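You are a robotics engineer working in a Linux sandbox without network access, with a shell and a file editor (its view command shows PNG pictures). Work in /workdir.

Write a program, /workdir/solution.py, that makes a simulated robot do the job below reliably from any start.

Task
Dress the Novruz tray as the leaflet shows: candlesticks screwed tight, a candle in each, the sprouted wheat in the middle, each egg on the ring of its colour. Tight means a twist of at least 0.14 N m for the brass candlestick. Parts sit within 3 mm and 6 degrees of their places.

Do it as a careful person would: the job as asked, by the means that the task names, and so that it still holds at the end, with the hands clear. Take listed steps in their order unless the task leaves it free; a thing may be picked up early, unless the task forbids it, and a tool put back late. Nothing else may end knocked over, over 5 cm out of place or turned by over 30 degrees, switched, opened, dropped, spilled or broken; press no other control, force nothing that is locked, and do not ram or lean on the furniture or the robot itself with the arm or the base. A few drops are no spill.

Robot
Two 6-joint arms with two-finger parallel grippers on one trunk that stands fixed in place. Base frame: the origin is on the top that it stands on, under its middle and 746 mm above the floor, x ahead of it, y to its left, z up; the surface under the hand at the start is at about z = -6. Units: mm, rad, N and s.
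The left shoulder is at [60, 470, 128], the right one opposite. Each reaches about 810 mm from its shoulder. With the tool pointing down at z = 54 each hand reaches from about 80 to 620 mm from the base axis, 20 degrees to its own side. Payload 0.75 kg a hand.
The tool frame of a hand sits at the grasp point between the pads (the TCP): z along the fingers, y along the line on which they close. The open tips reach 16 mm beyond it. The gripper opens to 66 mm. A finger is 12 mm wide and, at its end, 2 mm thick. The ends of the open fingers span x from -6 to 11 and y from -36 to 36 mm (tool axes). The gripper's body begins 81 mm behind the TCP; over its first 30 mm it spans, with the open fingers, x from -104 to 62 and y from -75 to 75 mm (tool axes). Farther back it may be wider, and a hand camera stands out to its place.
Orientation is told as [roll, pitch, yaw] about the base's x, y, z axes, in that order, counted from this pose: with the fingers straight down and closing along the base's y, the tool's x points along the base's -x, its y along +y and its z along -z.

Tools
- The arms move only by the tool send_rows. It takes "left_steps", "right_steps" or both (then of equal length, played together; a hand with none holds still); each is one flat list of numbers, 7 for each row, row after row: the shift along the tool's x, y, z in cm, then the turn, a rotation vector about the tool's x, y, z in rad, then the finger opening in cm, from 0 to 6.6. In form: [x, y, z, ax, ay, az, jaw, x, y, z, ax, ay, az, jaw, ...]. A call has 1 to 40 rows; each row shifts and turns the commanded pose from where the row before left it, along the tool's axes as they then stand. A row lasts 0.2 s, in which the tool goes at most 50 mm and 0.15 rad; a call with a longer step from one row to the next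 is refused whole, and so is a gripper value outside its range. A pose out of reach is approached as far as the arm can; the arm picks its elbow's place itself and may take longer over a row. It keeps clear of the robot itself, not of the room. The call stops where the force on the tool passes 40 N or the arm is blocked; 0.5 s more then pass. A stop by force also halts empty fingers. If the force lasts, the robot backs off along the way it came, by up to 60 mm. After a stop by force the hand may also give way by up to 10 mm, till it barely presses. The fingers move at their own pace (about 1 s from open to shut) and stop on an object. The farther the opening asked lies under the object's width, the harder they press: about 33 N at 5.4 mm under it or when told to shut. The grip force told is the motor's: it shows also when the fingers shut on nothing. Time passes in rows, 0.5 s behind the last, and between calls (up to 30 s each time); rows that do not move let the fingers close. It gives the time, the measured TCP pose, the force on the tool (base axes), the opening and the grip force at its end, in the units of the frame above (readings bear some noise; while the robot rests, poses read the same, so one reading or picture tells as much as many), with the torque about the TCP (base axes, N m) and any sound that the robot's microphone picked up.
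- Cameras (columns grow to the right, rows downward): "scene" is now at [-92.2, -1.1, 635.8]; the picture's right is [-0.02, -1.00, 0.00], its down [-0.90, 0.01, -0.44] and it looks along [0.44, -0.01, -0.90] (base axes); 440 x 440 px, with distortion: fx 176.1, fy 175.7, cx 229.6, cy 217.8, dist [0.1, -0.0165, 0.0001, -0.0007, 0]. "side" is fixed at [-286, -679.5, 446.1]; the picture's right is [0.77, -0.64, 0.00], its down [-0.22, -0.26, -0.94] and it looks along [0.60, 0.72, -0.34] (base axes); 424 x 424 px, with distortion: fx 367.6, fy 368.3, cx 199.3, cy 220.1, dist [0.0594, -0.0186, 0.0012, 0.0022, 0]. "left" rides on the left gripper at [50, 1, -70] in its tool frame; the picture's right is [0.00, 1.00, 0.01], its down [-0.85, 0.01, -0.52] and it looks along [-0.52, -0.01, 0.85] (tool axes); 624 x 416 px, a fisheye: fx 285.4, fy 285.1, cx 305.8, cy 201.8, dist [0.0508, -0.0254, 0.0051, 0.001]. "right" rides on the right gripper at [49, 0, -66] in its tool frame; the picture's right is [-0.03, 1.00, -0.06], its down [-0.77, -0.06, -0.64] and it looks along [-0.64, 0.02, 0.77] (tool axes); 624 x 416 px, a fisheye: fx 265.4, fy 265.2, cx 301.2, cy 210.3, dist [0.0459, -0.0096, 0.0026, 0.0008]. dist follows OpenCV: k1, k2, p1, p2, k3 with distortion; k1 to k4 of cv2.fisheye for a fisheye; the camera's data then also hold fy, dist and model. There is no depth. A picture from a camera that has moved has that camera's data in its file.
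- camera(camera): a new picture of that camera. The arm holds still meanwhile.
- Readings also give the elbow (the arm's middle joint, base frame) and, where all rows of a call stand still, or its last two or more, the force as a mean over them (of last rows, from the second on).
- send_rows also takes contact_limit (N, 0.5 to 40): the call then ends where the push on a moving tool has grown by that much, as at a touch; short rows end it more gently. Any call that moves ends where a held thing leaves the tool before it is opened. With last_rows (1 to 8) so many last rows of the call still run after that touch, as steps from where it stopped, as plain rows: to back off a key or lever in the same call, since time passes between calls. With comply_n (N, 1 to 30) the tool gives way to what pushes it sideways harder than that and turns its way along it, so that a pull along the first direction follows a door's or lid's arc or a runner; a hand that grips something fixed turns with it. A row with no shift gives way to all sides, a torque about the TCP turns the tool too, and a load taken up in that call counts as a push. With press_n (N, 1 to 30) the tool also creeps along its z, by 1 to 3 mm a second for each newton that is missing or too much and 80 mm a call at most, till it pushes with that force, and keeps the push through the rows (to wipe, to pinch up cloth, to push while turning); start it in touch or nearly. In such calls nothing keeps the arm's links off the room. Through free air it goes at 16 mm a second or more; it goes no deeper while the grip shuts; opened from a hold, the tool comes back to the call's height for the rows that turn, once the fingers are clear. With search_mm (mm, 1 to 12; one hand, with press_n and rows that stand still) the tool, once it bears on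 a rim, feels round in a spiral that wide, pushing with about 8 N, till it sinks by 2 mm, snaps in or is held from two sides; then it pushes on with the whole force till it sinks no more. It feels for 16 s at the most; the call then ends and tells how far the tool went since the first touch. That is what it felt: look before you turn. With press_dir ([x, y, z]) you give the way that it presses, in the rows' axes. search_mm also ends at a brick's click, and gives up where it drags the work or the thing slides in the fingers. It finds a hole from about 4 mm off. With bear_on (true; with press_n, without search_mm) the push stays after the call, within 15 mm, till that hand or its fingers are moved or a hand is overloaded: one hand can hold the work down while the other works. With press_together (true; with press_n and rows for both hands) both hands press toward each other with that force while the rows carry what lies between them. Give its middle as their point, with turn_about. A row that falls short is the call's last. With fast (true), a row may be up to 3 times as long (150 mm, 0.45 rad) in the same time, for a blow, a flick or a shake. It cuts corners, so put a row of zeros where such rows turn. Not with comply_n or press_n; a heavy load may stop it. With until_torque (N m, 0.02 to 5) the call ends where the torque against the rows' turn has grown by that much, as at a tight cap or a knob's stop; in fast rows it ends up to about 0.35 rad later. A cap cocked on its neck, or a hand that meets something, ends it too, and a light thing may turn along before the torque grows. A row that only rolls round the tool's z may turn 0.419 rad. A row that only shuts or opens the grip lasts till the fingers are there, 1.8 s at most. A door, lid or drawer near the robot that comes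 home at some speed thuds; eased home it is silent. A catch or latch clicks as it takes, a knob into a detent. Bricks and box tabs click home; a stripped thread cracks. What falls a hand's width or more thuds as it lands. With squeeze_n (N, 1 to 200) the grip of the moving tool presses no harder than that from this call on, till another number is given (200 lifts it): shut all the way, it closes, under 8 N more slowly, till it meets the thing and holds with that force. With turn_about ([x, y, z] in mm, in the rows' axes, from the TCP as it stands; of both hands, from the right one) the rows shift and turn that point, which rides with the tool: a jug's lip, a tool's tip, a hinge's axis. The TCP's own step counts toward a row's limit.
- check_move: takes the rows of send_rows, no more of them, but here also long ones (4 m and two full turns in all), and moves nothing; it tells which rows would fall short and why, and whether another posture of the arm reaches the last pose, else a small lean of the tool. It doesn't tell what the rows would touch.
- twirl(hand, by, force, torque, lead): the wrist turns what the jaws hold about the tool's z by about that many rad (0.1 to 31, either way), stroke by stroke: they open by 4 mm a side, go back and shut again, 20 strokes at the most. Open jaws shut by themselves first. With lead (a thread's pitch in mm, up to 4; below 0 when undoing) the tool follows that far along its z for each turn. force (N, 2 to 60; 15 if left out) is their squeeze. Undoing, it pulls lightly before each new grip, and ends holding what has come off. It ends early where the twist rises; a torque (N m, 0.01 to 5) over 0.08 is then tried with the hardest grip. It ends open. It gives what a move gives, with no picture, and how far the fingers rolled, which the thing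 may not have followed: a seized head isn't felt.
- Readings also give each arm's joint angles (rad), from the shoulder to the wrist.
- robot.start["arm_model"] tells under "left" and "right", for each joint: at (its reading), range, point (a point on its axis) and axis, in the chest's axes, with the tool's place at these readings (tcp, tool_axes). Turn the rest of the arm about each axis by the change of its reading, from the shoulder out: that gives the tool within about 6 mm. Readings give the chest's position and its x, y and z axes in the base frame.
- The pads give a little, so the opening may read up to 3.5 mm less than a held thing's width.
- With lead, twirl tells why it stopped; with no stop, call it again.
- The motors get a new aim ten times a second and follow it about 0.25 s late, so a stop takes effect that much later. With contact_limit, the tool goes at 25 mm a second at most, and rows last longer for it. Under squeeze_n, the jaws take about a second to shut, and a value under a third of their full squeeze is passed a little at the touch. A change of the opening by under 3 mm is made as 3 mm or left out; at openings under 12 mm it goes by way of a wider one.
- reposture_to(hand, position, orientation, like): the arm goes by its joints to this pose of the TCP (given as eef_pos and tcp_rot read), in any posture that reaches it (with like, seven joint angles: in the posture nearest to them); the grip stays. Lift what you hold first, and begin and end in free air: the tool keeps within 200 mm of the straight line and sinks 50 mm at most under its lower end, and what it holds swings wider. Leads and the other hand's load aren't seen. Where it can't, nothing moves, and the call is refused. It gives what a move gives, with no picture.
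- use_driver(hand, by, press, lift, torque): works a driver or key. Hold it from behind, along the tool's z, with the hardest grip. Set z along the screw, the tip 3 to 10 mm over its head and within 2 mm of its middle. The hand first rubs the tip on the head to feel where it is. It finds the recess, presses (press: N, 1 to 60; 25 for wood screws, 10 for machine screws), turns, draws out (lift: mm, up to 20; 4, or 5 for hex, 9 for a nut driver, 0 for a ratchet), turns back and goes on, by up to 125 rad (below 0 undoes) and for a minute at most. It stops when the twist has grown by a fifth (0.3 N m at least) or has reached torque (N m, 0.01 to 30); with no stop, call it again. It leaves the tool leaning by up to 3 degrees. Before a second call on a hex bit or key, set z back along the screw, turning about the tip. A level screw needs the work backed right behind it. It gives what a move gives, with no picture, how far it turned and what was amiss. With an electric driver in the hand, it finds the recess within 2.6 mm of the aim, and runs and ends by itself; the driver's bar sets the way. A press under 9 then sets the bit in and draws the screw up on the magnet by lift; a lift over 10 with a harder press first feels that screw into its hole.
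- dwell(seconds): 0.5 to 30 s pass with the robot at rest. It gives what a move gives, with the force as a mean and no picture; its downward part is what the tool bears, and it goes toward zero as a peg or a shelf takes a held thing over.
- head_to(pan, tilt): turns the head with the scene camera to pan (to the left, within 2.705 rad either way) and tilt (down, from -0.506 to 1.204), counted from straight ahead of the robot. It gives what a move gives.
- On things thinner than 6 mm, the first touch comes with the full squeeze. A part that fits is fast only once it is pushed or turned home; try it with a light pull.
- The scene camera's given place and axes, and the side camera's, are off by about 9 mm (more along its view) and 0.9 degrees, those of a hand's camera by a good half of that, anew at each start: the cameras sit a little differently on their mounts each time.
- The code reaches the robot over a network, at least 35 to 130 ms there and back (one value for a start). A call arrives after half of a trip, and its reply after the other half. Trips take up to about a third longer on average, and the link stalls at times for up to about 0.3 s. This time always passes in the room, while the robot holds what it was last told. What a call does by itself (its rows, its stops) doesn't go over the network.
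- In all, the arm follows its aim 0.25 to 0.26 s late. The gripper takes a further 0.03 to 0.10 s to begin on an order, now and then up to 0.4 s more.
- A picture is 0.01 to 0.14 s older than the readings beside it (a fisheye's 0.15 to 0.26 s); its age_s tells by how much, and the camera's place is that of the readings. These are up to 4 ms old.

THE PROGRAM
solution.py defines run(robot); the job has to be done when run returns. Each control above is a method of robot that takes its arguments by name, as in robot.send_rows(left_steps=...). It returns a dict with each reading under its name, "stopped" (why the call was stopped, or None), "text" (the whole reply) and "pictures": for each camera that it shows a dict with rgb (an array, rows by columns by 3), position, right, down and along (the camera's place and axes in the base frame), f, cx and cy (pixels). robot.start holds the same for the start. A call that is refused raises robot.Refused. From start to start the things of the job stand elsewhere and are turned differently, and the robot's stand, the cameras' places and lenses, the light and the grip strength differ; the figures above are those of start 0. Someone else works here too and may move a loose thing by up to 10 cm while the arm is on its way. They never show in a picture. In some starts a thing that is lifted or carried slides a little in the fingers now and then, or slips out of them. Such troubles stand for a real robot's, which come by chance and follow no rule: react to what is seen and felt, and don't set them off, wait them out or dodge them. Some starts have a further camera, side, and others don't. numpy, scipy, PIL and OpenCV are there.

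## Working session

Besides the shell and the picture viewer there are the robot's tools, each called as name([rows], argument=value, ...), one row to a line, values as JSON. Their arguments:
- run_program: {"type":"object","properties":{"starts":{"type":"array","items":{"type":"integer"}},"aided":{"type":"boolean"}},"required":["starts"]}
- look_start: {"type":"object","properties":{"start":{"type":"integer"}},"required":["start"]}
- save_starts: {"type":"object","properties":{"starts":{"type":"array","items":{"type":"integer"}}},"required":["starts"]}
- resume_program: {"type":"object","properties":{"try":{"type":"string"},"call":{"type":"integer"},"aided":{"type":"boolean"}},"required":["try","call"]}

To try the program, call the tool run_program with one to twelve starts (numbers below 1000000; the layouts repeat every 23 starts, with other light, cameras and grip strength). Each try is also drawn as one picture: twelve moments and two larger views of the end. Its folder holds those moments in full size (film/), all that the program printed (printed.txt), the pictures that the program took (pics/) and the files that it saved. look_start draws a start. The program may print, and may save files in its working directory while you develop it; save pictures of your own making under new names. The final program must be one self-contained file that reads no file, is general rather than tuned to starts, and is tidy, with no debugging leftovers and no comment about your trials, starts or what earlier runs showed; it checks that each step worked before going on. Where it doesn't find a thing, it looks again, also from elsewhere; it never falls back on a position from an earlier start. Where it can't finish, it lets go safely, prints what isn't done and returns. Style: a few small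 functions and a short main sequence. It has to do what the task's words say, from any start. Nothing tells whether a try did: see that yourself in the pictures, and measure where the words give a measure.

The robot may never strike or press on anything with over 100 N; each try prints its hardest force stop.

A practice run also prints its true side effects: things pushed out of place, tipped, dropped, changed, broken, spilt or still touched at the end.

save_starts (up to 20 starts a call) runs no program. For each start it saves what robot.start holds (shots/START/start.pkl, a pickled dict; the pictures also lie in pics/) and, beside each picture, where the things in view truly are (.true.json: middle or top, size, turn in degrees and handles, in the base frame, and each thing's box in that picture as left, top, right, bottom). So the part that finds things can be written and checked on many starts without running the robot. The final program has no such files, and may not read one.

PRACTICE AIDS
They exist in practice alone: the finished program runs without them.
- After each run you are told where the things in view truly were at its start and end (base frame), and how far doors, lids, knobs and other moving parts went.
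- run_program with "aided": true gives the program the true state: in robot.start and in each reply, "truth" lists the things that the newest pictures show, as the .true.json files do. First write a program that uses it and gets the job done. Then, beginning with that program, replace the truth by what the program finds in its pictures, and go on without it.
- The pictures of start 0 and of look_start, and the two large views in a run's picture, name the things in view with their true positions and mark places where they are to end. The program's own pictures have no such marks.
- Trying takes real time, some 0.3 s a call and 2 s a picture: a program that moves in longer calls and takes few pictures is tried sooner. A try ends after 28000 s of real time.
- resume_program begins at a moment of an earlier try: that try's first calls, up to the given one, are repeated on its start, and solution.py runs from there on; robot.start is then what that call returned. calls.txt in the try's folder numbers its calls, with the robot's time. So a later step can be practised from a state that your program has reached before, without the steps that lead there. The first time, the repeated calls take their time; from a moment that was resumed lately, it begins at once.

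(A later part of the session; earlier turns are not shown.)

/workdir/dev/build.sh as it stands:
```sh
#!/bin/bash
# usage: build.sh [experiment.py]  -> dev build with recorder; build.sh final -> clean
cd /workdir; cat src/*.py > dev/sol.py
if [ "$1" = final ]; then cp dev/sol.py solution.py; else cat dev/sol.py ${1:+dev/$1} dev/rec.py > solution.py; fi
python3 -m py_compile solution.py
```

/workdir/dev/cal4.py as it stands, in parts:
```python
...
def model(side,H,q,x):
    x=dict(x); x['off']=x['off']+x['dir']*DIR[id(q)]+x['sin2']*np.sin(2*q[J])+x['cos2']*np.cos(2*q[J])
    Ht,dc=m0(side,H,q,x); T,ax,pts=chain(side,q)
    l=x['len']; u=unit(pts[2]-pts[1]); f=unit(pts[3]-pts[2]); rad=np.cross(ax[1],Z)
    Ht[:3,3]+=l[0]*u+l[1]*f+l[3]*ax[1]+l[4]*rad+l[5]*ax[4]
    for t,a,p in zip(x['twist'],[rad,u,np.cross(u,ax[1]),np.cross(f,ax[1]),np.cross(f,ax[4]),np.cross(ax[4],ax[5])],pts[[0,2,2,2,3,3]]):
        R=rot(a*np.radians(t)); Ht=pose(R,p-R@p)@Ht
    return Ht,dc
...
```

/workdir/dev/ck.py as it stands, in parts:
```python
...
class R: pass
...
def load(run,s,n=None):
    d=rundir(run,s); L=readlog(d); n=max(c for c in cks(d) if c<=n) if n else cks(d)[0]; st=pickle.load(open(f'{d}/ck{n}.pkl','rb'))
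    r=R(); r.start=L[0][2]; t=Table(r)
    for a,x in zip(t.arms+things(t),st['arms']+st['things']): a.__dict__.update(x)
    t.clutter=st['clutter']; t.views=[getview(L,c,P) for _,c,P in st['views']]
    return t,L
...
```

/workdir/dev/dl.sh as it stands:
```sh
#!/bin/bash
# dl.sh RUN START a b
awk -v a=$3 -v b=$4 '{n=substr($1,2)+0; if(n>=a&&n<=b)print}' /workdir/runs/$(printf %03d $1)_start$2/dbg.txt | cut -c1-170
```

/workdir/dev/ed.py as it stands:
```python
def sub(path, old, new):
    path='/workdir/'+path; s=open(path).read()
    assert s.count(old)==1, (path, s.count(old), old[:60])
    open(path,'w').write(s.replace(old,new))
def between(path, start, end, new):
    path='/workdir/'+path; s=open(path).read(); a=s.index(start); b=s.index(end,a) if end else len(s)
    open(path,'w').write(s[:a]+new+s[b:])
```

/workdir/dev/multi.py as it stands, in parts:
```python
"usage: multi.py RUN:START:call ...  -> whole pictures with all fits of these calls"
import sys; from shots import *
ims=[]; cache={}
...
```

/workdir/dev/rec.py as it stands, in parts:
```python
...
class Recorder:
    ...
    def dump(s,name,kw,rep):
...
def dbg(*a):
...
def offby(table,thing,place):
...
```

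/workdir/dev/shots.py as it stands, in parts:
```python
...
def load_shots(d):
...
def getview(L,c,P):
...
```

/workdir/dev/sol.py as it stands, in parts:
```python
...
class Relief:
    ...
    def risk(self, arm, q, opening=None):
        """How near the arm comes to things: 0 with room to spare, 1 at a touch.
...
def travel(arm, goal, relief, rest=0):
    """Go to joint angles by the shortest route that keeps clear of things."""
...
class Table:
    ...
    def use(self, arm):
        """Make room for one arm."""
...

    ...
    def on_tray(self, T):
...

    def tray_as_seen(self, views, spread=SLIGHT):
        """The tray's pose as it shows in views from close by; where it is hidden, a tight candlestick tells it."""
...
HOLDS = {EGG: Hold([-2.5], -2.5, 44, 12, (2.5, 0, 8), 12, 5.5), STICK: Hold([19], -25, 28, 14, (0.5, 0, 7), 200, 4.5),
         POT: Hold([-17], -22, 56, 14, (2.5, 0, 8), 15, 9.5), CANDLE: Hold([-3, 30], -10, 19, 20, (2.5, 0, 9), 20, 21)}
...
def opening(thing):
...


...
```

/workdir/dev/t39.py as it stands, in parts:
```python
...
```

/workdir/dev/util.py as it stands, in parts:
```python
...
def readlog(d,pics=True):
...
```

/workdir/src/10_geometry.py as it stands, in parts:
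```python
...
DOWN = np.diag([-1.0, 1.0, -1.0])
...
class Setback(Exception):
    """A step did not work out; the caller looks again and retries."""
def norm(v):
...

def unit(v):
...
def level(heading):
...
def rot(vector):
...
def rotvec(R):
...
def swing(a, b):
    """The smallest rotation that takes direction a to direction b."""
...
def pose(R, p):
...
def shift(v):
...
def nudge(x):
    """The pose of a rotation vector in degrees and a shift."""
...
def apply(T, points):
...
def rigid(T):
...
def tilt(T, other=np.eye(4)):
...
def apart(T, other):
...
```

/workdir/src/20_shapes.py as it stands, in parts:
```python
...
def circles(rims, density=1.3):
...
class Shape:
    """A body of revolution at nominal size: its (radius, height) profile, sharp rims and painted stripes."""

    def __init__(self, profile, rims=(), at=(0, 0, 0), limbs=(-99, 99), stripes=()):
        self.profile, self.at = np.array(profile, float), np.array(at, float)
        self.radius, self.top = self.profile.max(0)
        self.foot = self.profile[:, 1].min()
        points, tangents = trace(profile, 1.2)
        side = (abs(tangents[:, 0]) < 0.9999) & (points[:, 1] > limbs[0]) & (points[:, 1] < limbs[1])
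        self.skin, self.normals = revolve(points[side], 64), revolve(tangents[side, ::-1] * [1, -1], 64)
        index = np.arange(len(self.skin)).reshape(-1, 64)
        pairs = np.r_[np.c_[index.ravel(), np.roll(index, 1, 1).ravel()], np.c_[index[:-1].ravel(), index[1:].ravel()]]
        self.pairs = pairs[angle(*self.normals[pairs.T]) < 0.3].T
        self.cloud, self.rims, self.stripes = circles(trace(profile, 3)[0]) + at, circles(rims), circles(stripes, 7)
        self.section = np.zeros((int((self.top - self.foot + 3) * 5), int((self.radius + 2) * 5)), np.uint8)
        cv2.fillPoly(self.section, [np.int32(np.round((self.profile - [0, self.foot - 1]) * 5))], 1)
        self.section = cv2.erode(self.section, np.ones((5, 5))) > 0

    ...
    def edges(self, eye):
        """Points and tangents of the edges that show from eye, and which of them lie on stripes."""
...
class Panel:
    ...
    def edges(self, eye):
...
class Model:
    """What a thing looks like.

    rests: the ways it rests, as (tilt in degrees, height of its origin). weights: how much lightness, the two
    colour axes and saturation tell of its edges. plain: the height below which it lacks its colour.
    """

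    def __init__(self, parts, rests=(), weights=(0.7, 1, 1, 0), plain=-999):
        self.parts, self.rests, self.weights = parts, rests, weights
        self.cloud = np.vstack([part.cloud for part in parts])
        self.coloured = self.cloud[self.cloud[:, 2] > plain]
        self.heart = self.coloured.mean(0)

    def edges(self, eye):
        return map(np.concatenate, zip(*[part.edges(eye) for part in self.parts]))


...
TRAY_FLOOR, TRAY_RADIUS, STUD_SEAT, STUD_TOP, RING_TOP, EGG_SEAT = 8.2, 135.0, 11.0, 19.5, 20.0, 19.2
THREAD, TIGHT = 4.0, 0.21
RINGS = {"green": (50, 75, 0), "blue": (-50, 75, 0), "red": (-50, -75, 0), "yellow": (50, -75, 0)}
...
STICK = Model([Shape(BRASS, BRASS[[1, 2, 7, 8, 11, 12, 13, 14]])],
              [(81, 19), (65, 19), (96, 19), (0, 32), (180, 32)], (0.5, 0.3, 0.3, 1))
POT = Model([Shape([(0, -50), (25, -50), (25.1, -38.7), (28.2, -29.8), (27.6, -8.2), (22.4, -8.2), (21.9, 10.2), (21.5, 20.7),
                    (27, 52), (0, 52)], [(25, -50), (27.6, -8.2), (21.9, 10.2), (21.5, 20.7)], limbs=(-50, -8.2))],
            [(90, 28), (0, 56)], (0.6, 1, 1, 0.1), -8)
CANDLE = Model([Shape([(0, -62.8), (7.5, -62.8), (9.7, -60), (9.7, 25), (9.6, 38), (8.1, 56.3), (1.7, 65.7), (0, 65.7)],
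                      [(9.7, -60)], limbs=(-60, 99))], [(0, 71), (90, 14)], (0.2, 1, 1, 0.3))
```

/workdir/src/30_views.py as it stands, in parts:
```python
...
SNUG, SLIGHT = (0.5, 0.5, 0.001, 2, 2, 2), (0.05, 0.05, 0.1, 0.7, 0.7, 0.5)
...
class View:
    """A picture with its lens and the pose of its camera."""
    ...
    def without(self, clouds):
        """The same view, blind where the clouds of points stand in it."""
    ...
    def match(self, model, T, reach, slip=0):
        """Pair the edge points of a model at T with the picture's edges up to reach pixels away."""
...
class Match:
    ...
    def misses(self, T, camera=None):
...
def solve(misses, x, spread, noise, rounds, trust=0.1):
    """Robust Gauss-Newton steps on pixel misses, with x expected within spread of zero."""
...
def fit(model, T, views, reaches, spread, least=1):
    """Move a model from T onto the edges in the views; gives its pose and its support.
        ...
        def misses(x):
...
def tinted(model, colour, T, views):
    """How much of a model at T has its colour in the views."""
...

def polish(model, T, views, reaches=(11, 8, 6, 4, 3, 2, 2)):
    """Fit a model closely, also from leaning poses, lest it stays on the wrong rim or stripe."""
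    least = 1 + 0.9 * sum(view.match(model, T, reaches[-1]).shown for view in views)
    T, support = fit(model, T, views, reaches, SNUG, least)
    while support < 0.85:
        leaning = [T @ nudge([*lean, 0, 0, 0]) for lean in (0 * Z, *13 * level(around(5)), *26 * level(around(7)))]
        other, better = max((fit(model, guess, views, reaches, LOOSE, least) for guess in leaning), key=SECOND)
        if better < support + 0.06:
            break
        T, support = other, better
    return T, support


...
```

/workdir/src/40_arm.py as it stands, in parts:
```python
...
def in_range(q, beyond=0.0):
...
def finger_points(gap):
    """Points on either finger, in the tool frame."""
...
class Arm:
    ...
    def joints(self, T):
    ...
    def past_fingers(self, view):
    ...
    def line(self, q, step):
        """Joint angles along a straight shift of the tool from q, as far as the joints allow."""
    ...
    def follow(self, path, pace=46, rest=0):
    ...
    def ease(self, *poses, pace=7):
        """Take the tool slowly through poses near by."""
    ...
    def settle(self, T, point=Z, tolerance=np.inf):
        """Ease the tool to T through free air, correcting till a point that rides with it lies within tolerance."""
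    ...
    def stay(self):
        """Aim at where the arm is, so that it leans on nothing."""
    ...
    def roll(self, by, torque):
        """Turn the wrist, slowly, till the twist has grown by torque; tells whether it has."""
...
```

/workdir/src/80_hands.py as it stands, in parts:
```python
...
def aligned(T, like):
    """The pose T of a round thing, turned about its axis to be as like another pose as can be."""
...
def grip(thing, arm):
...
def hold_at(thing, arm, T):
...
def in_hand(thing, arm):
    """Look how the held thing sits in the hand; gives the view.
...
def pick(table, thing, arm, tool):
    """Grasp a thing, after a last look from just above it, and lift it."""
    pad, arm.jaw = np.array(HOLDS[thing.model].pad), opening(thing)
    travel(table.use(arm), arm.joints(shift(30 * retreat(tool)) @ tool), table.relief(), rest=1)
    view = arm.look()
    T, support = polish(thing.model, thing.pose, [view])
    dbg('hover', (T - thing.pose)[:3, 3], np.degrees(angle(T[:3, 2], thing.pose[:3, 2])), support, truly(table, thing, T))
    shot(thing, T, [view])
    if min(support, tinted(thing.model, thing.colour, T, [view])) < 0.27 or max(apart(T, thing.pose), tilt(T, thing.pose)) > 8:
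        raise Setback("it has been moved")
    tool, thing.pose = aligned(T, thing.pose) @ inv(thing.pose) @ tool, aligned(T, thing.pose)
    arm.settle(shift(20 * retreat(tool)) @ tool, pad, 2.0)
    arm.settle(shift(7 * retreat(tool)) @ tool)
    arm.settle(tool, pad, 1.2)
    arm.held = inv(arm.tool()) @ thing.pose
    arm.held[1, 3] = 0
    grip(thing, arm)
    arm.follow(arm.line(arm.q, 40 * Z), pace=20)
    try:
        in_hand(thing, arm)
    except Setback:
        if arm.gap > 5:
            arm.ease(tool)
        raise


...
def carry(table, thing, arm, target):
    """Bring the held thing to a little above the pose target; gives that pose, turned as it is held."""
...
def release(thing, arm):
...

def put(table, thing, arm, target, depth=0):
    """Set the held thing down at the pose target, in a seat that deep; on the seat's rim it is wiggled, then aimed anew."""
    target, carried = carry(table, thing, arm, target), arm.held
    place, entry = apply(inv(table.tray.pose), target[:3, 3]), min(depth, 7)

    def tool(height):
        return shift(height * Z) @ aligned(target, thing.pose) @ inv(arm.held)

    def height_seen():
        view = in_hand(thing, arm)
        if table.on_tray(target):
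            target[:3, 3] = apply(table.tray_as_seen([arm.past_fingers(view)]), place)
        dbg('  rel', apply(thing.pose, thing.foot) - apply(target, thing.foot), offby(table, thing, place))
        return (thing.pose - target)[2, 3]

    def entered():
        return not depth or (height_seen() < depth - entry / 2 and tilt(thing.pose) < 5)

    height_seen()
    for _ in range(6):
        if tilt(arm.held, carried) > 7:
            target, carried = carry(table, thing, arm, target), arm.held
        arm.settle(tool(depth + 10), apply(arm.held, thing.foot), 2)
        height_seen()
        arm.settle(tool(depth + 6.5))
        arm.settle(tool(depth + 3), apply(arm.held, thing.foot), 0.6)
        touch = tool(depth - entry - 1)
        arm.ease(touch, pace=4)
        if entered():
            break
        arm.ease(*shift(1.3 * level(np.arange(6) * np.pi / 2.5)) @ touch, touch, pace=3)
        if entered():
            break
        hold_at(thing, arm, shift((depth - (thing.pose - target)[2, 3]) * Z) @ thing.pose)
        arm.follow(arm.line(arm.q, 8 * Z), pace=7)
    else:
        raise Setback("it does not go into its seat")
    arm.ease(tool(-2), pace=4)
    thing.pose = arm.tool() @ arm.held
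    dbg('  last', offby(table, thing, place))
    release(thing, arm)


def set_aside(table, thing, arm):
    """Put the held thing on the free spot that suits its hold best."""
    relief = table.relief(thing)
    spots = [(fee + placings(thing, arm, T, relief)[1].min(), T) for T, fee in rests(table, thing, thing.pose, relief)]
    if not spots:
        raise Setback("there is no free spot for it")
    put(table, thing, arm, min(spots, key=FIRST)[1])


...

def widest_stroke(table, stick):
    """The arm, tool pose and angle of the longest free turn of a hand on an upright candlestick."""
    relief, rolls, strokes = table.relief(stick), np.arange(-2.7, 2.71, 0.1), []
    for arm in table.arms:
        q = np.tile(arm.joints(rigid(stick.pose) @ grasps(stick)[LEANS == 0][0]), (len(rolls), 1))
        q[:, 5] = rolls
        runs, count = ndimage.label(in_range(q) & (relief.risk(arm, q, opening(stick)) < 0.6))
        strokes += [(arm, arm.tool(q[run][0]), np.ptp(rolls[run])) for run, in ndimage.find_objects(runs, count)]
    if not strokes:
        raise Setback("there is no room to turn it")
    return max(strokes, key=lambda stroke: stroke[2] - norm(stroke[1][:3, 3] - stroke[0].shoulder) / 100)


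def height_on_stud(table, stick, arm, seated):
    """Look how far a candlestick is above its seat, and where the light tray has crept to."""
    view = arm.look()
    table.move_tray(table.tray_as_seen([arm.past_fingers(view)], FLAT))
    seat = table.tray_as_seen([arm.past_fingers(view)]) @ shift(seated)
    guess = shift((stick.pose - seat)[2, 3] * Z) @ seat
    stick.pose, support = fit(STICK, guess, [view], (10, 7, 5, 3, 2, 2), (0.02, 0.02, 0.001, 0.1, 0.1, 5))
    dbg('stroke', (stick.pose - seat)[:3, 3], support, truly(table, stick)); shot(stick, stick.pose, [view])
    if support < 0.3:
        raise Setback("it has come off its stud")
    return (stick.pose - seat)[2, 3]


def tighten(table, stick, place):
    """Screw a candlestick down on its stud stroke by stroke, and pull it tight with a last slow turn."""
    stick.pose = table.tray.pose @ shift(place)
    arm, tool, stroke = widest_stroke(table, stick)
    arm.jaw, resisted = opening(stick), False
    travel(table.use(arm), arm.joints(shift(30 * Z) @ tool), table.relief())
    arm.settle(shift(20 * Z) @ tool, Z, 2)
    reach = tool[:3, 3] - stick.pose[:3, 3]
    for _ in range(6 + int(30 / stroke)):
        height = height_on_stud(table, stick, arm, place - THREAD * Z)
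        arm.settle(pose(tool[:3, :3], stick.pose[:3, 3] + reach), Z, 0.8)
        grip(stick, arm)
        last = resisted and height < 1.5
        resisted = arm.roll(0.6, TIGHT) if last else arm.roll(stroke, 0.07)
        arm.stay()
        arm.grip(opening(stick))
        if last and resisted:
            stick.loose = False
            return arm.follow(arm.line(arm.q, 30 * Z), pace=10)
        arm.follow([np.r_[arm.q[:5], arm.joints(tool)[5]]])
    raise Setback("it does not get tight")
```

```bash
cd /workdir; cat dev/ed.py; cp -r src src_021; python3 - <<'E'
import sys; sys.path.insert(0,'dev')
from ed import *
sub('20_shapes','limbs=(-99, 99), stripes=()):','limbs=(-99, 99), stripes=(), density=1.3):')
sub('20_shapes','circles(rims), circles(stripes, 7)','circles(rims, density), circles(stripes, 7)')
E
dev/build.sh; cd dev; cat > t49.py <<'E'
from ck import *
D=[]
for d in sorted(glob.glob('../runs/01[89]_*')+glob.glob('../runs/021_*')):
    L=readlog(d)
    for n,name,T,vs in load_shots(d):
        if 'wheat' in name:
            tr=[t for t in L[vs[-1][0]][2]['truth'] if 'wheat' in t['name']]
            if tr: D.append((d[-11:],n,T,[(dict(list(L[c][2]['pictures'].values())[0]),P,tool) for c,P,tool in vs],tr[0]))
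for x in D:
    for p,_,_ in x[3]: p['rgb']=cv2.imencode('.png',p['rgb'])[1]
pickle.dump(D,open('pots.pkl','wb')); print(len(D))
E
python3 t49.py
```

```text
def sub(path, old, new):
    path='/workdir/'+path; s=open(path).read()
    assert s.count(old)==1, (path, s.count(old), old[:60])
    open(path,'w').write(s.replace(old,new))
def between(path, start, end, new):
    path='/workdir/'+path; s=open(path).read(); a=s.index(start); b=s.index(end,a) if end else len(s)
    open(path,'w').write(s[:a]+new+s[b:])
282Traceback (most recent call last):
  File "<stdin>", line 3, in <module>
  File "/workdir/dev/ed.py", line 2, in sub
    path='/workdir/'+path; s=open(path).read()
                             ~~~~^^^^^^
FileNotFoundError: [Errno 2] No such file or directory: '/workdir/20_shapes'
```

```bash
cd /workdir; python3 - <<'E'
import sys; sys.path.insert(0,'dev')
from ed import *
sub('src/20_shapes.py','limbs=(-99, 99), stripes=()):','limbs=(-99, 99), stripes=(), density=1.3):')
sub('src/20_shapes.py','circles(rims), circles(stripes, 7)','circles(rims, density), circles(stripes, 7)')
E
dev/build.sh; cd dev; cat > t50.py <<'E'
from ck import *
import time
D=pickle.load(open('pots.pkl','rb'))
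def views(x):
    V=[]
    for p,P,tool in x[3]:
        v=View(dict(p,rgb=cv2.imdecode(p['rgb'],1))); v.pose=P
        V.append(v if len(x[3])==1 else v.without(apply(tool,f) for f in finger_points(60)))
    return V
def pot(w=1,limbs=(-50,-8.2),dens=4,rim=27.6):
    return Model([Shape([(0, -50), (25, -50), (25.1, -38.7), (27.8, -31), (28.2, -28.6), (27.6, -8.2), (22.4, -8.2), (21.9, 10.2), (21.5, 20.7),
                    (27, 52), (0, 52)], [(25, -50), (rim, -8.2), (21.9, 10.2), (21.5, 20.7)], limbs=limbs,density=dens)],[(90, 28), (0, 56)], np.array((0.6, 1, 1, 0.1))*w, -8)
if __name__=='__main__':
  rng=np.random.default_rng(0)
  for name,m,reaches in(('old',POT,None),('dense',pot(),None),('dense w.5',pot(.5),None),('w.3',pot(.3),None),('w.5 wide',pot(.5),(20,14,10,7,5,3,2,2))):
    rng=np.random.default_rng(0); R={'hand':[],'far':[]}; t=time.time()
    for x in D[::6]:
        V=views(x); kw=dict(reaches=reaches) if reaches else {}
        T,s=polish(m,x[2],V,**kw)
        G=T@nudge([*rng.normal(0,4,2),0,*rng.normal(0,3,3)]); T2,s2=polish(m,G,V,**kw)
        W=T@nudge([0,0,0,4,4,-6]); _,sw=fit(m,W,V,(3,2,2),SNUG)
        R['hand' if len(V)==1 else 'far'].append((s,sw,apart(T,T2)<1.5 and tilt(T,T2)<2.5,abs(tilt(T)-x[4]['tilt'])))
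    for k,r in R.items():
        r=np.array(r); print(name,k,len(r),'right',np.percentile(r[:,0],[5,50]),'wrong',np.percentile(r[:,1],[50,95]),'recover %.2f'%r[:,2].mean(),'tilt err',np.percentile(r[:,3],[50,90]),'%.0fs'%(time.time()-t))
E
python3 t50.py
```

```text
old hand 32 right [0.38 0.56] wrong [0.13 0.25] recover 0.47 tilt err [0.62 2.15] 28s
old far 15 right [0.45 0.64] wrong [0.26 0.43] recover 0.93 tilt err [0.6  1.58] 28s
dense hand 32 right [0.37 0.63] wrong [0.12 0.22] recover 0.38 tilt err [0.66 1.99] 39s
dense far 15 right [0.47 0.61] wrong [0.26 0.46] recover 0.87 tilt err [0.61 2.57] 39s
dense w.5 hand 32 right [0.31 0.52] wrong [0.07 0.16] recover 0.50 tilt err [0.65 2.  ] 43s
dense w.5 far 15 right [0.48 0.58] wrong [0.2  0.42] recover 1.00 tilt err [1.07 2.09] 43s
w.3 hand 32 right [0.23 0.33] wrong [0.05 0.08] recover 0.66 tilt err [0.72 1.66] 41s
w.3 far 15 right [0.41 0.46] wrong [0.16 0.35] recover 0.93 tilt err [1.09 1.99] 41s
w.5 wide hand 32 right [0.34 0.53] wrong [0.07 0.15] recover 0.72 tilt err [0.65 2.01] 55s
w.5 wide far 15 right [0.49 0.58] wrong [0.2  0.42] recover 1.00 tilt err [1.07 1.8 ] 55s
```

```bash
cd /workdir/dev; cat > t51.py <<'E'
from t50 import *
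def mk(w,**k):
    m=pot(**k); m.weights=w; return m
W=(30,22,16,11,8,6,4,3,2,2)
C=[('a',mk((.3,.5,.5,0)),W),('b',mk((.5,.5,.5,0)),W),('c',mk((.6,.8,.8,0)),W),('d',mk((.5,.5,.5,0),dens=3,rim=27.2),W),('e',mk((.5,.5,.5,0),dens=3),(40,30,22,16,11,8,6,4,3,2,2)),('f',mk((.5,.35,.35,0),dens=3),W)]
for name,m,reaches in C[int(sys.argv[1])::2]:
    rng=np.random.default_rng(0); R={'hand':[],'far':[]}; t=time.time()
    for x in D[::4]:
        V=views(x); kw=dict(reaches=reaches) if reaches else {}
        T,s=polish(m,x[2],V,**kw)
        G=T@nudge([*rng.normal(0,4,2),0,*rng.normal(0,3,3)]); T2,s2=polish(m,G,V,**kw)
        Wr=T@nudge([0,0,0,4,4,-6]); _,sw=fit(m,Wr,V,(3,2,2),SNUG)
        R['hand' if len(V)==1 else 'far'].append((s,sw,apart(T,T2)<1.5 and tilt(T,T2)<2.5,abs(tilt(T)-x[4]['tilt']),apart(T,x[2])))
    for k,r in R.items():
        r=np.array(r); print(name,k,len(r),'right',np.percentile(r[:,0],[0,5,50]),'wrong',np.percentile(r[:,1],[50,95]),'recover %.2f'%r[:,2].mean(),'tilt err',np.percentile(r[:,3],[50,90,100]),'moved>3',(r[:,4]>3).sum(),'%.0fs'%(time.time()-t))
E
(OMP_NUM_THREADS=1 python3 t51.py 0 > /tmp/a.txt & OMP_NUM_THREADS=1 python3 t51.py 1 > /tmp/b.txt; wait); cat /tmp/a.txt /tmp/b.txt
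```

```text
a hand 51 right [0.27 0.33 0.53] wrong [0.07 0.18] recover 0.80 tilt err [ 0.68  2.01 33.09] moved>3 7 114s
a far 20 right [0.28 0.3  0.55] wrong [0.2 0.4] recover 0.95 tilt err [ 0.8   2.19 27.6 ] moved>3 2 114s
c hand 51 right [0.3  0.44 0.61] wrong [0.11 0.21] recover 0.80 tilt err [ 0.7   2.09 33.35] moved>3 6 106s
c far 20 right [0.31 0.31 0.59] wrong [0.26 0.44] recover 0.85 tilt err [0.55 2.87 7.11] moved>3 2 106s
e hand 51 right [0.34 0.39 0.54] wrong [0.09 0.19] recover 0.86 tilt err [ 0.61  1.84 33.37] moved>3 8 109s
e far 20 right [0.28 0.35 0.55] wrong [0.21 0.44] recover 0.75 tilt err [0.66 2.28 8.44] moved>3 1 109s
b hand 51 right [0.32 0.4  0.57] wrong [0.09 0.19] recover 0.82 tilt err [ 0.66  1.84 33.41] moved>3 6 113s
b far 20 right [0.27 0.27 0.55] wrong [0.21 0.45] recover 0.90 tilt err [ 0.64  2.15 31.1 ] moved>3 1 113s
d hand 51 right [0.25 0.38 0.57] wrong [0.09 0.18] recover 0.80 tilt err [ 0.49  2.03 30.38] moved>3 5 97s
d far 20 right [0.2  0.26 0.64] wrong [0.23 0.43] recover 0.90 tilt err [0.53 1.28 2.  ] moved>3 1 97s
f hand 51 right [0.3  0.34 0.51] wrong [0.08 0.17] recover 0.82 tilt err [ 0.68  1.99 32.84] moved>3 8 96s
f far 20 right [0.22 0.32 0.52] wrong [0.21 0.42] recover 0.80 tilt err [ 0.75  2.46 27.53] moved>3 2 96s
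```

```bash
cd /workdir/dev; cat > t52.py <<'E'
from t50 import *
m=pot(dens=3,rim=27.2); m.weights=(.55,.6,.6,0)
rims=np.array([(25, -50), (27.2, -8.2), (21.9, 10.2), (21.5, 20.7)],float); prof=m.parts[0].profile.copy()
S=[]
for x in D[::2]:
    V=views(x); T,s=fit(m,x[2],V,(6,4,3,2,2),SNUG)
    if s>0.5: S.append([V,T,x])
print(len(S))
for it in range(3):
    A=np.eye(9)*5; b=np.zeros(9); ss=[]; te=[]
    for e in S:
        V,T,x=e
        T,s=fit(m,T,V,(4,3,2,2),SNUG); e[1]=T; ss.append(s); te.append(abs(tilt(T)-x[4]['tilt']))
        for v in V:
            M=v.match(m,T,2.5); P=M.points.copy(); r=norm(P[:,:2]); miss=M.misses(T); J=[]
            isrim=[(abs(r-a)<1e-3)&(abs(P[:,2]-z)<1e-3) for a,z in rims]
            ds=[k[:,None]*dv for k in isrim for dv in(unit(P*[1,1,0]),Z)]+[(~np.any(isrim,0)&(P[:,2]>-30))[:,None]*unit(P*[1,1,0])]
            for dv in ds: M.points=P+0.01*dv; J.append((M.misses(T)-miss)*100)
            M.points=P
            for k in(0,1,3,4,5): J.append((M.misses(T@nudge(0.01*np.eye(6)[k]))-miss)*100)
            J=np.array(J).T; w=1/(.5**2+miss**2); H=J.T*w@J; g=J.T*w@miss
            if x[4]['tilt']==0:
                err=np.degrees(rotvec(swing(inv(rigid(T))[:3,:3]@Z,Z)))[:2]; H[[9,10],[9,10]]+=30; g[9:11]+=30*err
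            K=H[:9,9:]@inv(H[9:,9:]+1e-3*np.eye(5)); A+=H[:9,:9]-K@H[9:,:9]; b+=g[:9]-K@g[9:]
    A[0,0]+=1e7; A[1,1]+=1e7
    d=-np.linalg.solve(A,b); print('support',np.percentile(ss,[5,50]),'tilt',np.percentile(te,[50,90]),d)
    rims+=d[:8].reshape(4,2); prof[3:6,0]+=d[8]; prof[5:7,1]=rims[1,1]; prof[7:9]=rims[2:]
    m=Model([Shape(prof,rims,limbs=(-50,rims[1,1]),density=3)],(),m.weights,-8)
print(rims,prof)
E
python3 t52.py
```

```text
109
support [0.53 0.63] tilt [0.45 1.21] [-0.    0.   -0.17 -0.15 -0.11 -0.01 -0.02 -0.2  -0.02]
support [0.56 0.67] tilt [0.31 0.99] [-0.    0.   -0.1  -0.08 -0.06  0.   -0.01 -0.11 -0.  ]
support [0.59 0.7 ] tilt [0.31 1.  ] [-0.    0.   -0.07 -0.06 -0.04 -0.01 -0.01 -0.07  0.  ]
[[ 25.   -50.  ]
 [ 26.86  -8.49]
 [ 21.7   10.18]
 [ 21.45  20.32]] [[  0.   -50.  ]
 [ 25.   -50.  ]
 [ 25.1  -38.7 ]
 [ 27.78 -31.  ]
 [ 28.18 -28.6 ]
 [ 27.58  -8.49]
 [ 22.4   -8.49]
 [ 21.7   10.18]
 [ 21.45  20.32]
 [ 27.    52.  ]
 [  0.    52.  ]]
```

```bash
cd /workdir; python3 - <<'E'
import sys; sys.path.insert(0,'dev')
from ed import *
between('src/20_shapes.py','POT = Model(','CANDLE = Model','''RIBBON = [(21.7, 10.2), (21.4, 20.3)]
WHEAT = [(0, -50), (25, -50), (25.1, -38.7), (27.8, -31), (28.2, -28.6), (27.6, -8.5), (22.4, -8.5), *RIBBON, (27, 52), (0, 52)]
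POT = Model([Shape(WHEAT, [(25, -50), (26.8, -8.5), *RIBBON], limbs=(-50, -8.5), density=3)],
            [(90, 28), (0, 56)], (0.55, 0.6, 0.6, 0), plain=-8, slack=8)
''')
sub('src/20_shapes.py','''tell of its edges. plain: the height below which it lacks its colour.
''','''tell of its edges. plain: the height below which it lacks its colour.
    slack: how far off, in mm, its edges can be sought without mixing them up.
''')
sub('src/20_shapes.py','''plain=-999):
        self.parts, self.rests, self.weights = parts, rests, weights''','''plain=-999, slack=0):
        self.parts, self.rests, self.weights, self.slack = parts, rests, weights, slack''')
sub('src/30_views.py','''def polish(model, T, views, reaches=(11, 8, 6, 4, 3, 2, 2)):
    """Fit a model closely, also from leaning poses, lest it stays on the wrong rim or stripe."""
''','''def polish(model, T, views):
    """Fit a model closely, also from leaning poses, lest it stays on the wrong rim or stripe."""
    widest = max(11, model.slack * views[0].lens["f"] / apart(T, views[0].pose))
    reaches = [reach for reach in (30, 22, 16, 11, 8, 6, 4, 3, 2, 2) if reach <= widest]
''')
between('src/80_hands.py','def put(','def set_aside','''def put(table, thing, arm, target, depth=0):
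    """Set the held thing down at the pose target, in a seat that deep.

    On the seat's rim it is wiggled, then aimed anew. A soft arm that presses down slides outward, so it aims short.
    """
    target, carried = carry(table, thing, arm, target), arm.held
    place, entry = apply(inv(table.tray.pose), target[:3, 3]), min(depth, 7)
    inward = unit((arm.shoulder - target[:3, 3]) * [1, 1, 0])

    def tool(height, short=0.0):
        return shift(height * Z + short * inward) @ aligned(target, thing.pose) @ inv(arm.held)

    def height_seen():
        view = in_hand(thing, arm)
        if table.on_tray(target):
            target[:3, 3] = apply(table.tray_as_seen([arm.past_fingers(view)]), place)
        dbg('  rel', apply(thing.pose, thing.foot) - apply(target, thing.foot), offby(table, thing, place))
        return (thing.pose - target)[2, 3]

    def entered():
        return not depth or (height_seen() < depth - entry / 2 and tilt(thing.pose) < 5)

    height_seen()
    for short in (0.7, 1.5, 0.3, 2.2, -0.5, 1.1):
        if tilt(arm.held, carried) > 7:
            target, carried = carry(table, thing, arm, target), arm.held
        arm.settle(tool(depth + 10, short), apply(arm.held, thing.foot), 2)
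        height_seen()
        arm.settle(tool(depth + 6.5, short))
        arm.settle(tool(depth + 3, short), apply(arm.held, thing.foot), 0.6)
        touch = tool(depth - entry - 1, short)
        arm.ease(touch, pace=4)
        if entered():
            break
        arm.ease(*shift(1.3 * level(np.arange(6) * np.pi / 2.5)) @ touch, touch, pace=3)
        if entered():
            break
        if thing.model is CANDLE:
            hold_at(thing, arm, shift((depth - (thing.pose - target)[2, 3]) * Z) @ thing.pose)
        arm.follow(arm.line(arm.q, 8 * Z), pace=7)
    else:
        raise Setback("it does not go into its seat")
    arm.ease(tool(-2, 0.5), pace=4)
    thing.pose = arm.tool() @ arm.held
    dbg('  last', offby(table, thing, place))
    release(thing, arm)


''')
between('src/80_hands.py','def widest_stroke(','def height_on_stud','''def widest_stroke(table, stick):
    """The arm, tool pose and angle of the longest free turn of a hand on a candlestick; far out, the hand leans a bit."""
    relief, rolls, hold, strokes = table.relief(stick), np.arange(-2.7, 2.71, 0.1), HOLDS[STICK], []
    for arm in table.arms:
        leans = rot(np.outer(np.radians(range(12)), unit(np.cross(stick.pose[:3, 3] - arm.shoulder, Z))))
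        tools = pose(leans @ DOWN, apply(stick.pose, hold.heights[0] * Z)) @ shift(np.negative(hold.pad))
        for tool in tools[in_range(arm.joints(shift(22 * Z) @ tools))][:1]:
            q = np.c_[np.tile(arm.joints(tool)[:5], (len(rolls), 1)), rolls]
            free = (relief.risk(arm, q, opening(stick)) < 0.6) & (abs(arm.tool(q)[:, 2, 1]) < 0.05)
            strokes += [(arm, arm.tool(q[run][0]), np.ptp(rolls[run])) for run, in ndimage.find_objects(*ndimage.label(free))]
    strokes = [stroke for stroke in strokes if stroke[2] > 0.35]
    if not strokes:
        raise Setback("there is no room to turn it")
    return max(strokes, key=lambda stroke: stroke[2] - norm(stroke[1][:3, 3] - stroke[0].shoulder) / 100)


''')
between('src/80_hands.py','def tighten(',None,'''def tighten(table, stick, place):
    """Screw a candlestick down on its stud stroke by stroke, and pull it tight with a last slow turn.

    That turn asks for a twist well over the tight one, and for less of a margin where the fingers slip first.
    """
    stick.pose = table.tray.pose @ shift(place)
    arm, tool, stroke = widest_stroke(table, stick)
    arm.jaw, resisted, margin = opening(stick), False, 0.5
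    travel(table.use(arm), arm.joints(shift(30 * Z) @ tool), table.relief())
    arm.settle(shift(20 * Z) @ tool, Z, 2)
    reach = tool[:3, 3] - stick.pose[:3, 3]
    for _ in range(8 + int(30 / stroke)):
        height = height_on_stud(table, stick, arm, place - THREAD * Z)
        arm.settle(pose(tool[:3, :3], stick.pose[:3, 3] + reach), Z, 0.8)
        grip(stick, arm)
        last = resisted and height < 1.5
        resisted = arm.roll(0.6, TIGHT * (1 + margin)) if last else arm.roll(stroke, TIGHT / 2)
        arm.stay()
        arm.grip(opening(stick))
        if last and resisted:
            stick.loose = False
            return arm.follow(arm.line(arm.q, 30 * Z), pace=10)
        margin = max(margin - 0.2 * last, 0.1)
        arm.follow([np.r_[arm.q[:5], arm.joints(tool)[5]]])
    raise Setback("it does not get tight")
''')
sub('src/20_shapes.py','THREAD, TIGHT = 4.0, 0.21','THREAD, TIGHT = 4.0, 0.14')
E
dev/build.sh; cd dev; cat > t51.py <<'E'
from t50 import *
rng=np.random.default_rng(0); R={'hand':[],'far':[]}; t=time.time(); m=POT
for x in D[::3]:
    V=views(x); T,s=polish(m,x[2],V)
    G=T@nudge([*rng.normal(0,4,2),0,*rng.normal(0,3,3)]); T2,s2=polish(m,G,V)
    Wr=T@nudge([0,0,0,4,4,-6]); _,sw=fit(m,Wr,V,(3,2,2),SNUG)
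    R['hand' if len(V)==1 else 'far'].append((s,sw,apart(T,T2)<1.5 and tilt(T,T2)<2.5,abs(tilt(T)-x[4]['tilt']),apart(T,x[2])))
    if s<0.42 or abs(tilt(T)-x[4]['tilt'])>4: print(x[0],x[1],len(V),'%.2f'%s,'%.0f'%tilt(T),x[4]['tilt'])
for k,r in R.items():
    r=np.array(r); print(k,len(r),'right',np.percentile(r[:,0],[0,5,50]),'wrong',np.percentile(r[:,1],[50,95]),'recover %.2f'%r[:,2].mean(),'tilt err',np.percentile(r[:,3],[50,90,100]),'moved>3',(r[:,4]>3).sum(),'%.0fs'%(time.time()-t))
t,L=load(21,20,135); a,tool,st=widest_stroke(t,t.sticks[0]); print(a.side,st,tool,a.joints(tool))
E
python3 t51.py;  ./dl.sh 21 12 300 372 | grep -v -e settle -e travel -e CK| cut -c1-150
```

```text
/018_start0 374 1 0.83 36 0
/018_start9 345 1 0.35 1 4
/018_start9 358 1 0.33 0 2
021_start12 327 2 0.29 85 95
021_start14 363 1 0.30 17 12
021_start14 389 1 0.27 1 9
021_start14 406 1 0.73 29 6
021_start14 431 2 0.33 89 0
021_start14 491 2 0.29 94 0
hand 65 right [0.27 0.37 0.68] wrong [0.1 0.2] recover 0.86 tilt err [ 0.44  1.95 35.88] moved>3 10 95s
far 29 right [0.29 0.31 0.71] wrong [0.24 0.44] recover 0.90 tilt err [ 0.33  2.9  93.5 ] moved>3 1 95s
right 2.500000000000002 [[  0.52  -0.85   0.03 438.9 ]
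 [ -0.85  -0.52   0.04 -25.41]
 [ -0.02  -0.05  -1.    63.62]
 [  0.     0.     0.     1.  ]] [ 0.87  1.11  0.46  0.01  1.5  -1.3 ]
[303 588s] inspect sprouted wheat [ 420.1 -342.3   56.7] 0.55 0.52 <err 0.0 -1.1 1.4 tilt 0>
[303 588s] plan sprouted wheat right lean -27.0 pick 0.1 total 0.21 to 0 0.0
[305 595s] hover [ 1.   2.4 -1.6] 1.07 0.57 <err 1.0 1.3 -0.2 tilt 0>
[309 602s] grip 0 58.5
[312 604s] held [ 0.3 -0.3 -2.6] 0.1 0.45 tilt 1.62 <err 0.9 0.3 1.1 tilt 1>
[312 604s] carry 0.12 [ 1.1  0.9  0.9  0.4  1.4 -1.9]
[314 608s] grip 0 0.0
[317 612s] grip 66 66.1
[322 619s] find_tray [-0.3 -0.5  0. ] [0.92, 0.92]
[327 626s] inspect sprouted wheat [ 460.4 -241.1   28.3] 85.03 0.35 <err -1.4 10.1 5.9 tilt 95>
[332 634s] inspect sprouted wheat [ 462.3 -251.1   23.6] 96.44 0.69 <err 0.5 0.2 1.2 tilt 95>
[332 634s] plan sprouted wheat right lean -153.0 pick 10.31 total 15.25 to [ 180.  -240.    22.1] 95.0
[334 642s] hover [ 1.   1.5 -1.7] 0.23 0.85 <err 1.5 1.6 -0.5 tilt 95>
[337 648s] find_tray [-0.   0.1  0. ] [0.91, 0.92]
[343 654s] inspect sprouted wheat [ 462.4 -251.    24.3] 95.32 0.63 <err 0.8 0.3 2.0 tilt 95>
[343 654s] plan sprouted wheat right lean -153.0 pick 11.37 total 16.31 to [ 180.  -240.    22.1] 95.0
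[345 662s] hover [ 0.7  1.2 -1.6] 0.38 0.88 <err 1.5 1.5 0.3 tilt 95>
[348 668s] find_tray [0.  0.1 0. ] [0.92, 0.92]
[354 675s] inspect sprouted wheat [ 462.2 -251.2   23.4] 96.32 0.64 <err 0.4 -0.1 1.1 tilt 95>
[354 675s] plan sprouted wheat right lean -153.0 pick 12.32 total 17.26 to [ 180.  -240.    22.1] 95.0
[357 683s] hover [ 1.3  1.7 -1.9] 0.63 0.86 <err 1.7 1.6 -0.8 tilt 95>
[360 689s] find_tray [-0.2 -0.2  0. ] [0.92, 0.92]
[365 695s] inspect sprouted wheat [ 462.3 -251.    24.4] 95.15 0.66 <err 0.8 0.4 2.0 tilt 95>
[365 695s] plan sprouted wheat right lean 108.0 pick 13.32 total 16.51 to [ 260.  -240.    30.5] 95.0
[368 707s] hover [-0.2 -0.  -0.5] 0.2 0.75 <err 0.5 0.3 1.5 tilt 95>
```

```bash
cd /workdir; python3 - <<'E'
import sys; sys.path.insert(0,'dev')
from ed import *
sub('src/80_hands.py','''    if min(support, tinted(thing.model, thing.colour, T, [view])) < 0.27 or max(apart(T, thing.pose), tilt(T, thing.pose)) > 8:
''','''    needed = 0.27 if tinted(thing.model, thing.colour, T, [view]) > 0.27 else 0.7
    if support < needed or max(apart(T, thing.pose), tilt(T, thing.pose)) > 8:
''')
E
dev/build.sh; cd dev; cat t32.py | head -20; python3 t32.py 21 2>&1 | tail -12; python3 t39.py 21:14 21:12 21:21 2>&1 | grep -i wheat; cat limit.txt; ./dl.sh 21 12 735 822 | grep -v -e settle -e travel -e CK -e ' tray'| cut -c1-150
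```

```text
import sys,glob,numpy as np
from sol import *
np.set_printoptions(precision=1,suppress=True,linewidth=200)
def data(d,side):
    R=[]
    for l in open(d+'/lead.txt'):
        p=l.split()
        if p[2]=='LEAD' and p[3]==side: R.append([int(p[0][1:]),float(p[1][:-2])]+list(map(float,p[4:])))
    return np.array(R)
if __name__=='__main__':
  for d in sorted(glob.glob('../runs/01[7-9]_start*')):
    for side in('left','right'):
        R=data(d,side)
        if len(R)<40: continue
        q,lag,way=R[:,3:9]/1000,R[:,9:15],R[:,21:27]
        res=lag-lead(q,way)*1000
        ok=(abs(way).min(1)>0)
        print(d[8:],side[0],len(R),'extra friction',np.median((res*way)[ok],0),'p90',np.percentile(abs(res[ok]),90,axis=0))
019_start2 l 227 extra friction [-0.2 -3.2  5.5  1.   0.7  3.1] p90 [ 4.3 12.3 13.6 10.2 10.  10.4]
019_start2 r 257 extra friction [-0.7 -0.1  3.2  0.8 -1.1  2. ] p90 [ 5.5  7.3 12.6  8.3  8.   9.7]
019_start3 l 227 extra friction [-0.2  2.1  2.7  1.1 -0.1  2.8] p90 [ 5.3  8.5  8.8  8.8  7.2 11. ]
019_start3 r 200 extra friction [ 0.8  3.7 -0.6  0.6  0.2  1.7] p90 [13.7 12.9 19.7  9.4 10.7 10.2]
019_start5 l 211 extra friction [-1.   0.2  3.8 -0.2 -0.2  0.4] p90 [4.  6.9 9.4 7.  6.4 7.9]
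019_start5 r 287 extra friction [ 2.5 -0.7 14.2  0.5  1.3  5.2] p90 [ 9.8 19.3 42.5 11.5 19.7 17.5]
019_start6 l 89 extra friction [-2.   0.6  3.9 -0.5  0.   3.8] p90 [ 6.  10.1 14.1  5.6  7.5 13.1]
019_start6 r 250 extra friction [-0.4 -1.4  1.7  0.8 -2.5  1.4] p90 [ 7.6 14.   9.3  8.4 10.3  8.7]
019_start7 l 244 extra friction [-1.3  0.   3.5  0.6 -0.9  2.5] p90 [ 6.4 10.7 19.3  6.1 10.8  8.5]
019_start7 r 233 extra friction [-0.1 -0.4  6.7 -0.2 -0.6  2. ] p90 [ 7.5 16.7 20.9  6.8 10.8  9.6]
019_start8 l 210 extra friction [-0.3  1.9  2.6  2.7  2.6  4.6] p90 [ 6.8 10.4 12.6 17.5 12.8 18.5]
019_start8 r 305 extra friction [ 0.1  1.6  2.   0.7 -0.6  1.7] p90 [ 7.8 14.1 14.   9.4  9.1 10.5]
2100
[739 1278s] inspect candle [250.1 120.  107.7] 0.61 0.76 <err -0.5 0.7 -1.7 tilt 0>
[739 1278s] RESULT candle [ 0.4  0.1 -0.3] 0.61 <true 0.5 -0.3 1.1 tilt 0>
[744 1289s] inspect candle [ 397.8 -278.1   68.8] 0.68 0.8 <err 1.0 -0.6 -0.6 tilt 0>
[744 1289s] plan candle right lean -18.0 pick 0.1 total 0.16 to 0 0.0
[746 1293s] hover [-0.  -0.8  1. ] 0.62 0.71 <err 1.0 -1.4 0.3 tilt 0>
[750 1300s] grip 0 19.8
[753 1302s] held [ 1.8 -0.4  2.1] 1.73 0.6 tilt 1.2 <err -0.2 -4.3 29.0 tilt 1>
[753 1302s] carry 0.13 [ 1.2  0.2  1.6  0.   1.  -0.2]
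[756 1306s] held [-5.2  0.8  1.9] 5.56 0.51 tilt 3.67 <err 0.6 2.4 27.4 tilt 3>
[756 1306s]   rel [ 1.9  5.6 50.5] <true 2.5 7.3 23.1 tilt 3>
[762 1314s] held [ 8.9 -0.8  8.2] 3.52 0.74 tilt 4.05 <err 0.1 -4.1 3.2 tilt 4>
[762 1314s]   rel [ 0.7 -0.  27.1] <true 0.5 -0.7 23.1 tilt 4>
[771 1324s] held [-2.3  0.2  0.8] 1.07 0.79 tilt 0.08 <err -0.2 -0.3 -3.3 tilt 0>
[771 1324s]   rel [ 1.2  4.2 20. ] <true 1.5 4.3 23.1 tilt 0>
[774 1330s] held [-2.  -0.  -0.3] 4.31 0.76 tilt 3.48 <err 1.0 2.2 -6.6 tilt 3>
[774 1330s]   rel [ 1.4  6.2 16.6] <true -0.5 0.3 23.1 tilt 3>
[775 1333s]   last <true -1.5 -11.7 20.1 tilt 14>
[777 1335s] grip 40.23 39.9
[780 1341s] find_tray [0.4 0.1 0. ] [0.78, 0.79]
[785 1347s] inspect candle [204.3 -95.2 122.6] 14.42 0.76 <err -1.2 0.8 -0.8 tilt 14>
[785 1347s] plan candle right lean -18.0 pick 0.2 total 0.26 to 0 0.0
[787 1355s] hover [-0.2  1.2  0.5] 0.27 0.88 <err -1.3 2.0 -0.3 tilt 14>
[792 1363s] grip 0 20.1
[794 1364s] held [-1.5 -0.1  0.5] 0.75 0.74 tilt 14.54 <err 0.1 -0.5 -0.3 tilt 14>
[794 1364s] carry 0.13 [ 1.4  0.5  1.2 -0.3  1.5  2.1]
[796 1367s] held [ 0. -0. -0.] 0.16 0.74 tilt 0.48 <err -0.8 -0.1 -0.2 tilt 0>
[796 1367s]   rel [-0.1  2.8 40.6] <true 0.5 2.3 40.1 tilt 0>
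[799 1370s] held [ 0.1 -0.  -0. ] 0.12 0.77 tilt 0.38 <err -0.6 0.3 -0.7 tilt 1>
[799 1370s]   rel [ 0.1 -1.4 30.8] <true 0.5 -1.7 31.1 tilt 1>
[805 1378s] held [ 0.9  0.  -0.3] 0.48 0.68 tilt 0.67 <err -0.5 0.2 -0.5 tilt 1>
[805 1378s]   rel [-1.6  1.3 16.3] <true -0.5 1.3 16.1 tilt 1>
[806 1380s]   last <true 0.5 0.3 1.1 tilt 1>
[808 1382s] grip 40.23 39.9
[811 1387s] find_tray [-0.1  0.1  0. ] [0.8, 0.82]
[816 1395s] inspect candle [204.6 -80.4 108. ] 3.43 0.83 <err -3.7 0.5 -1.4 tilt 0>
[816 1395s] RESULT candle [-1.2  3.9  0.1] 3.43 <true -0.5 -0.7 1.1 tilt 0>
[821 1400s] inspect sprouted wheat [228.8  20.5  57.2] 1.5 0.58 <err -0.9 0.7 1.8 tilt 0>
[821 1400s] RESULT sprouted wheat [-0.1  1.5  1.1] 1.5 <true 0.0 0.0 -0.3 tilt 0>
```

```bash
cd /workdir/dev; cat > t53.py <<'E'
from ck import *
import re
def dense(d): return Model([Shape([(0, -62.8), (7.5, -62.8), (9.7, -60), (9.7, 25), (9.6, 38), (8.1, 56.3), (1.7, 65.7), (0, 65.7)],[(9.7, -60)], limbs=(-60, 99),density=d)], [(0, 71), (90, 14)], (0.2, 1, 1, 0.3))
m=dense(float(sys.argv[1])); G=[]
for d in sorted(glob.glob('../runs/021_*')):
    L=readlog(d); S={n:(T,vs) for n,name,T,vs in load_shots(d) if name=='candle' and len(vs)==1}
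    for l in open(d+'/dbg.txt'):
        k=re.match(r'\[(\d+) .*\] held .*<err (\S+) (\S+) (\S+)',l)
        if k and int(k[1]) in S:
            T,[(c,P,tool)]=S[int(k[1])]; v=getview(L,c,P)
            F=[fit(m,T@shift(s*Z),[v],(11,8,6,4,3,2,2),SNUG) for s in(0,-10,-20,-30)]
            sl=[(inv(T)@f[0])[2,3] for f in F]; su=np.array([f[1] for f in F])
            gain=max([su[i]-su[0] for i in(1,2,3) if sl[i]<-6],default=-1); G.append(gain)
            if gain>0.02 or float(k[4])>6: print(d[-7:],k[1],'err',k[4],su,np.round(sl))
print(len(G),np.percentile(G,[50,90]))
E
(python3 t53.py 1.3 > /tmp/a.txt & python3 t53.py 6 > /tmp/b.txt; wait); cat /tmp/a.txt /tmp/b.txt; python3 multi.py 21:12:746 21:12:753 21:12:756 21:12:762
```

```text
start12 753 err 29.0 [0.65 0.63 0.68 0.69] [ -5.  -8. -22. -26.]
start12 756 err 27.4 [0.52 0.54 0.67 0.72] [ -1. -14. -23. -26.]
74 [-0.2  -0.13]
start12 753 err 29.0 [0.65 0.6  0.62 0.62] [ -5.  -8. -22. -26.]
start12 756 err 27.4 [0.51 0.67 0.7  0.73] [ -4. -20. -22. -26.]
start12 762 err 3.2 [0.55 0.6  0.62 0.56] [ -5.  -9. -11. -29.]
74 [-0.23 -0.14]
```

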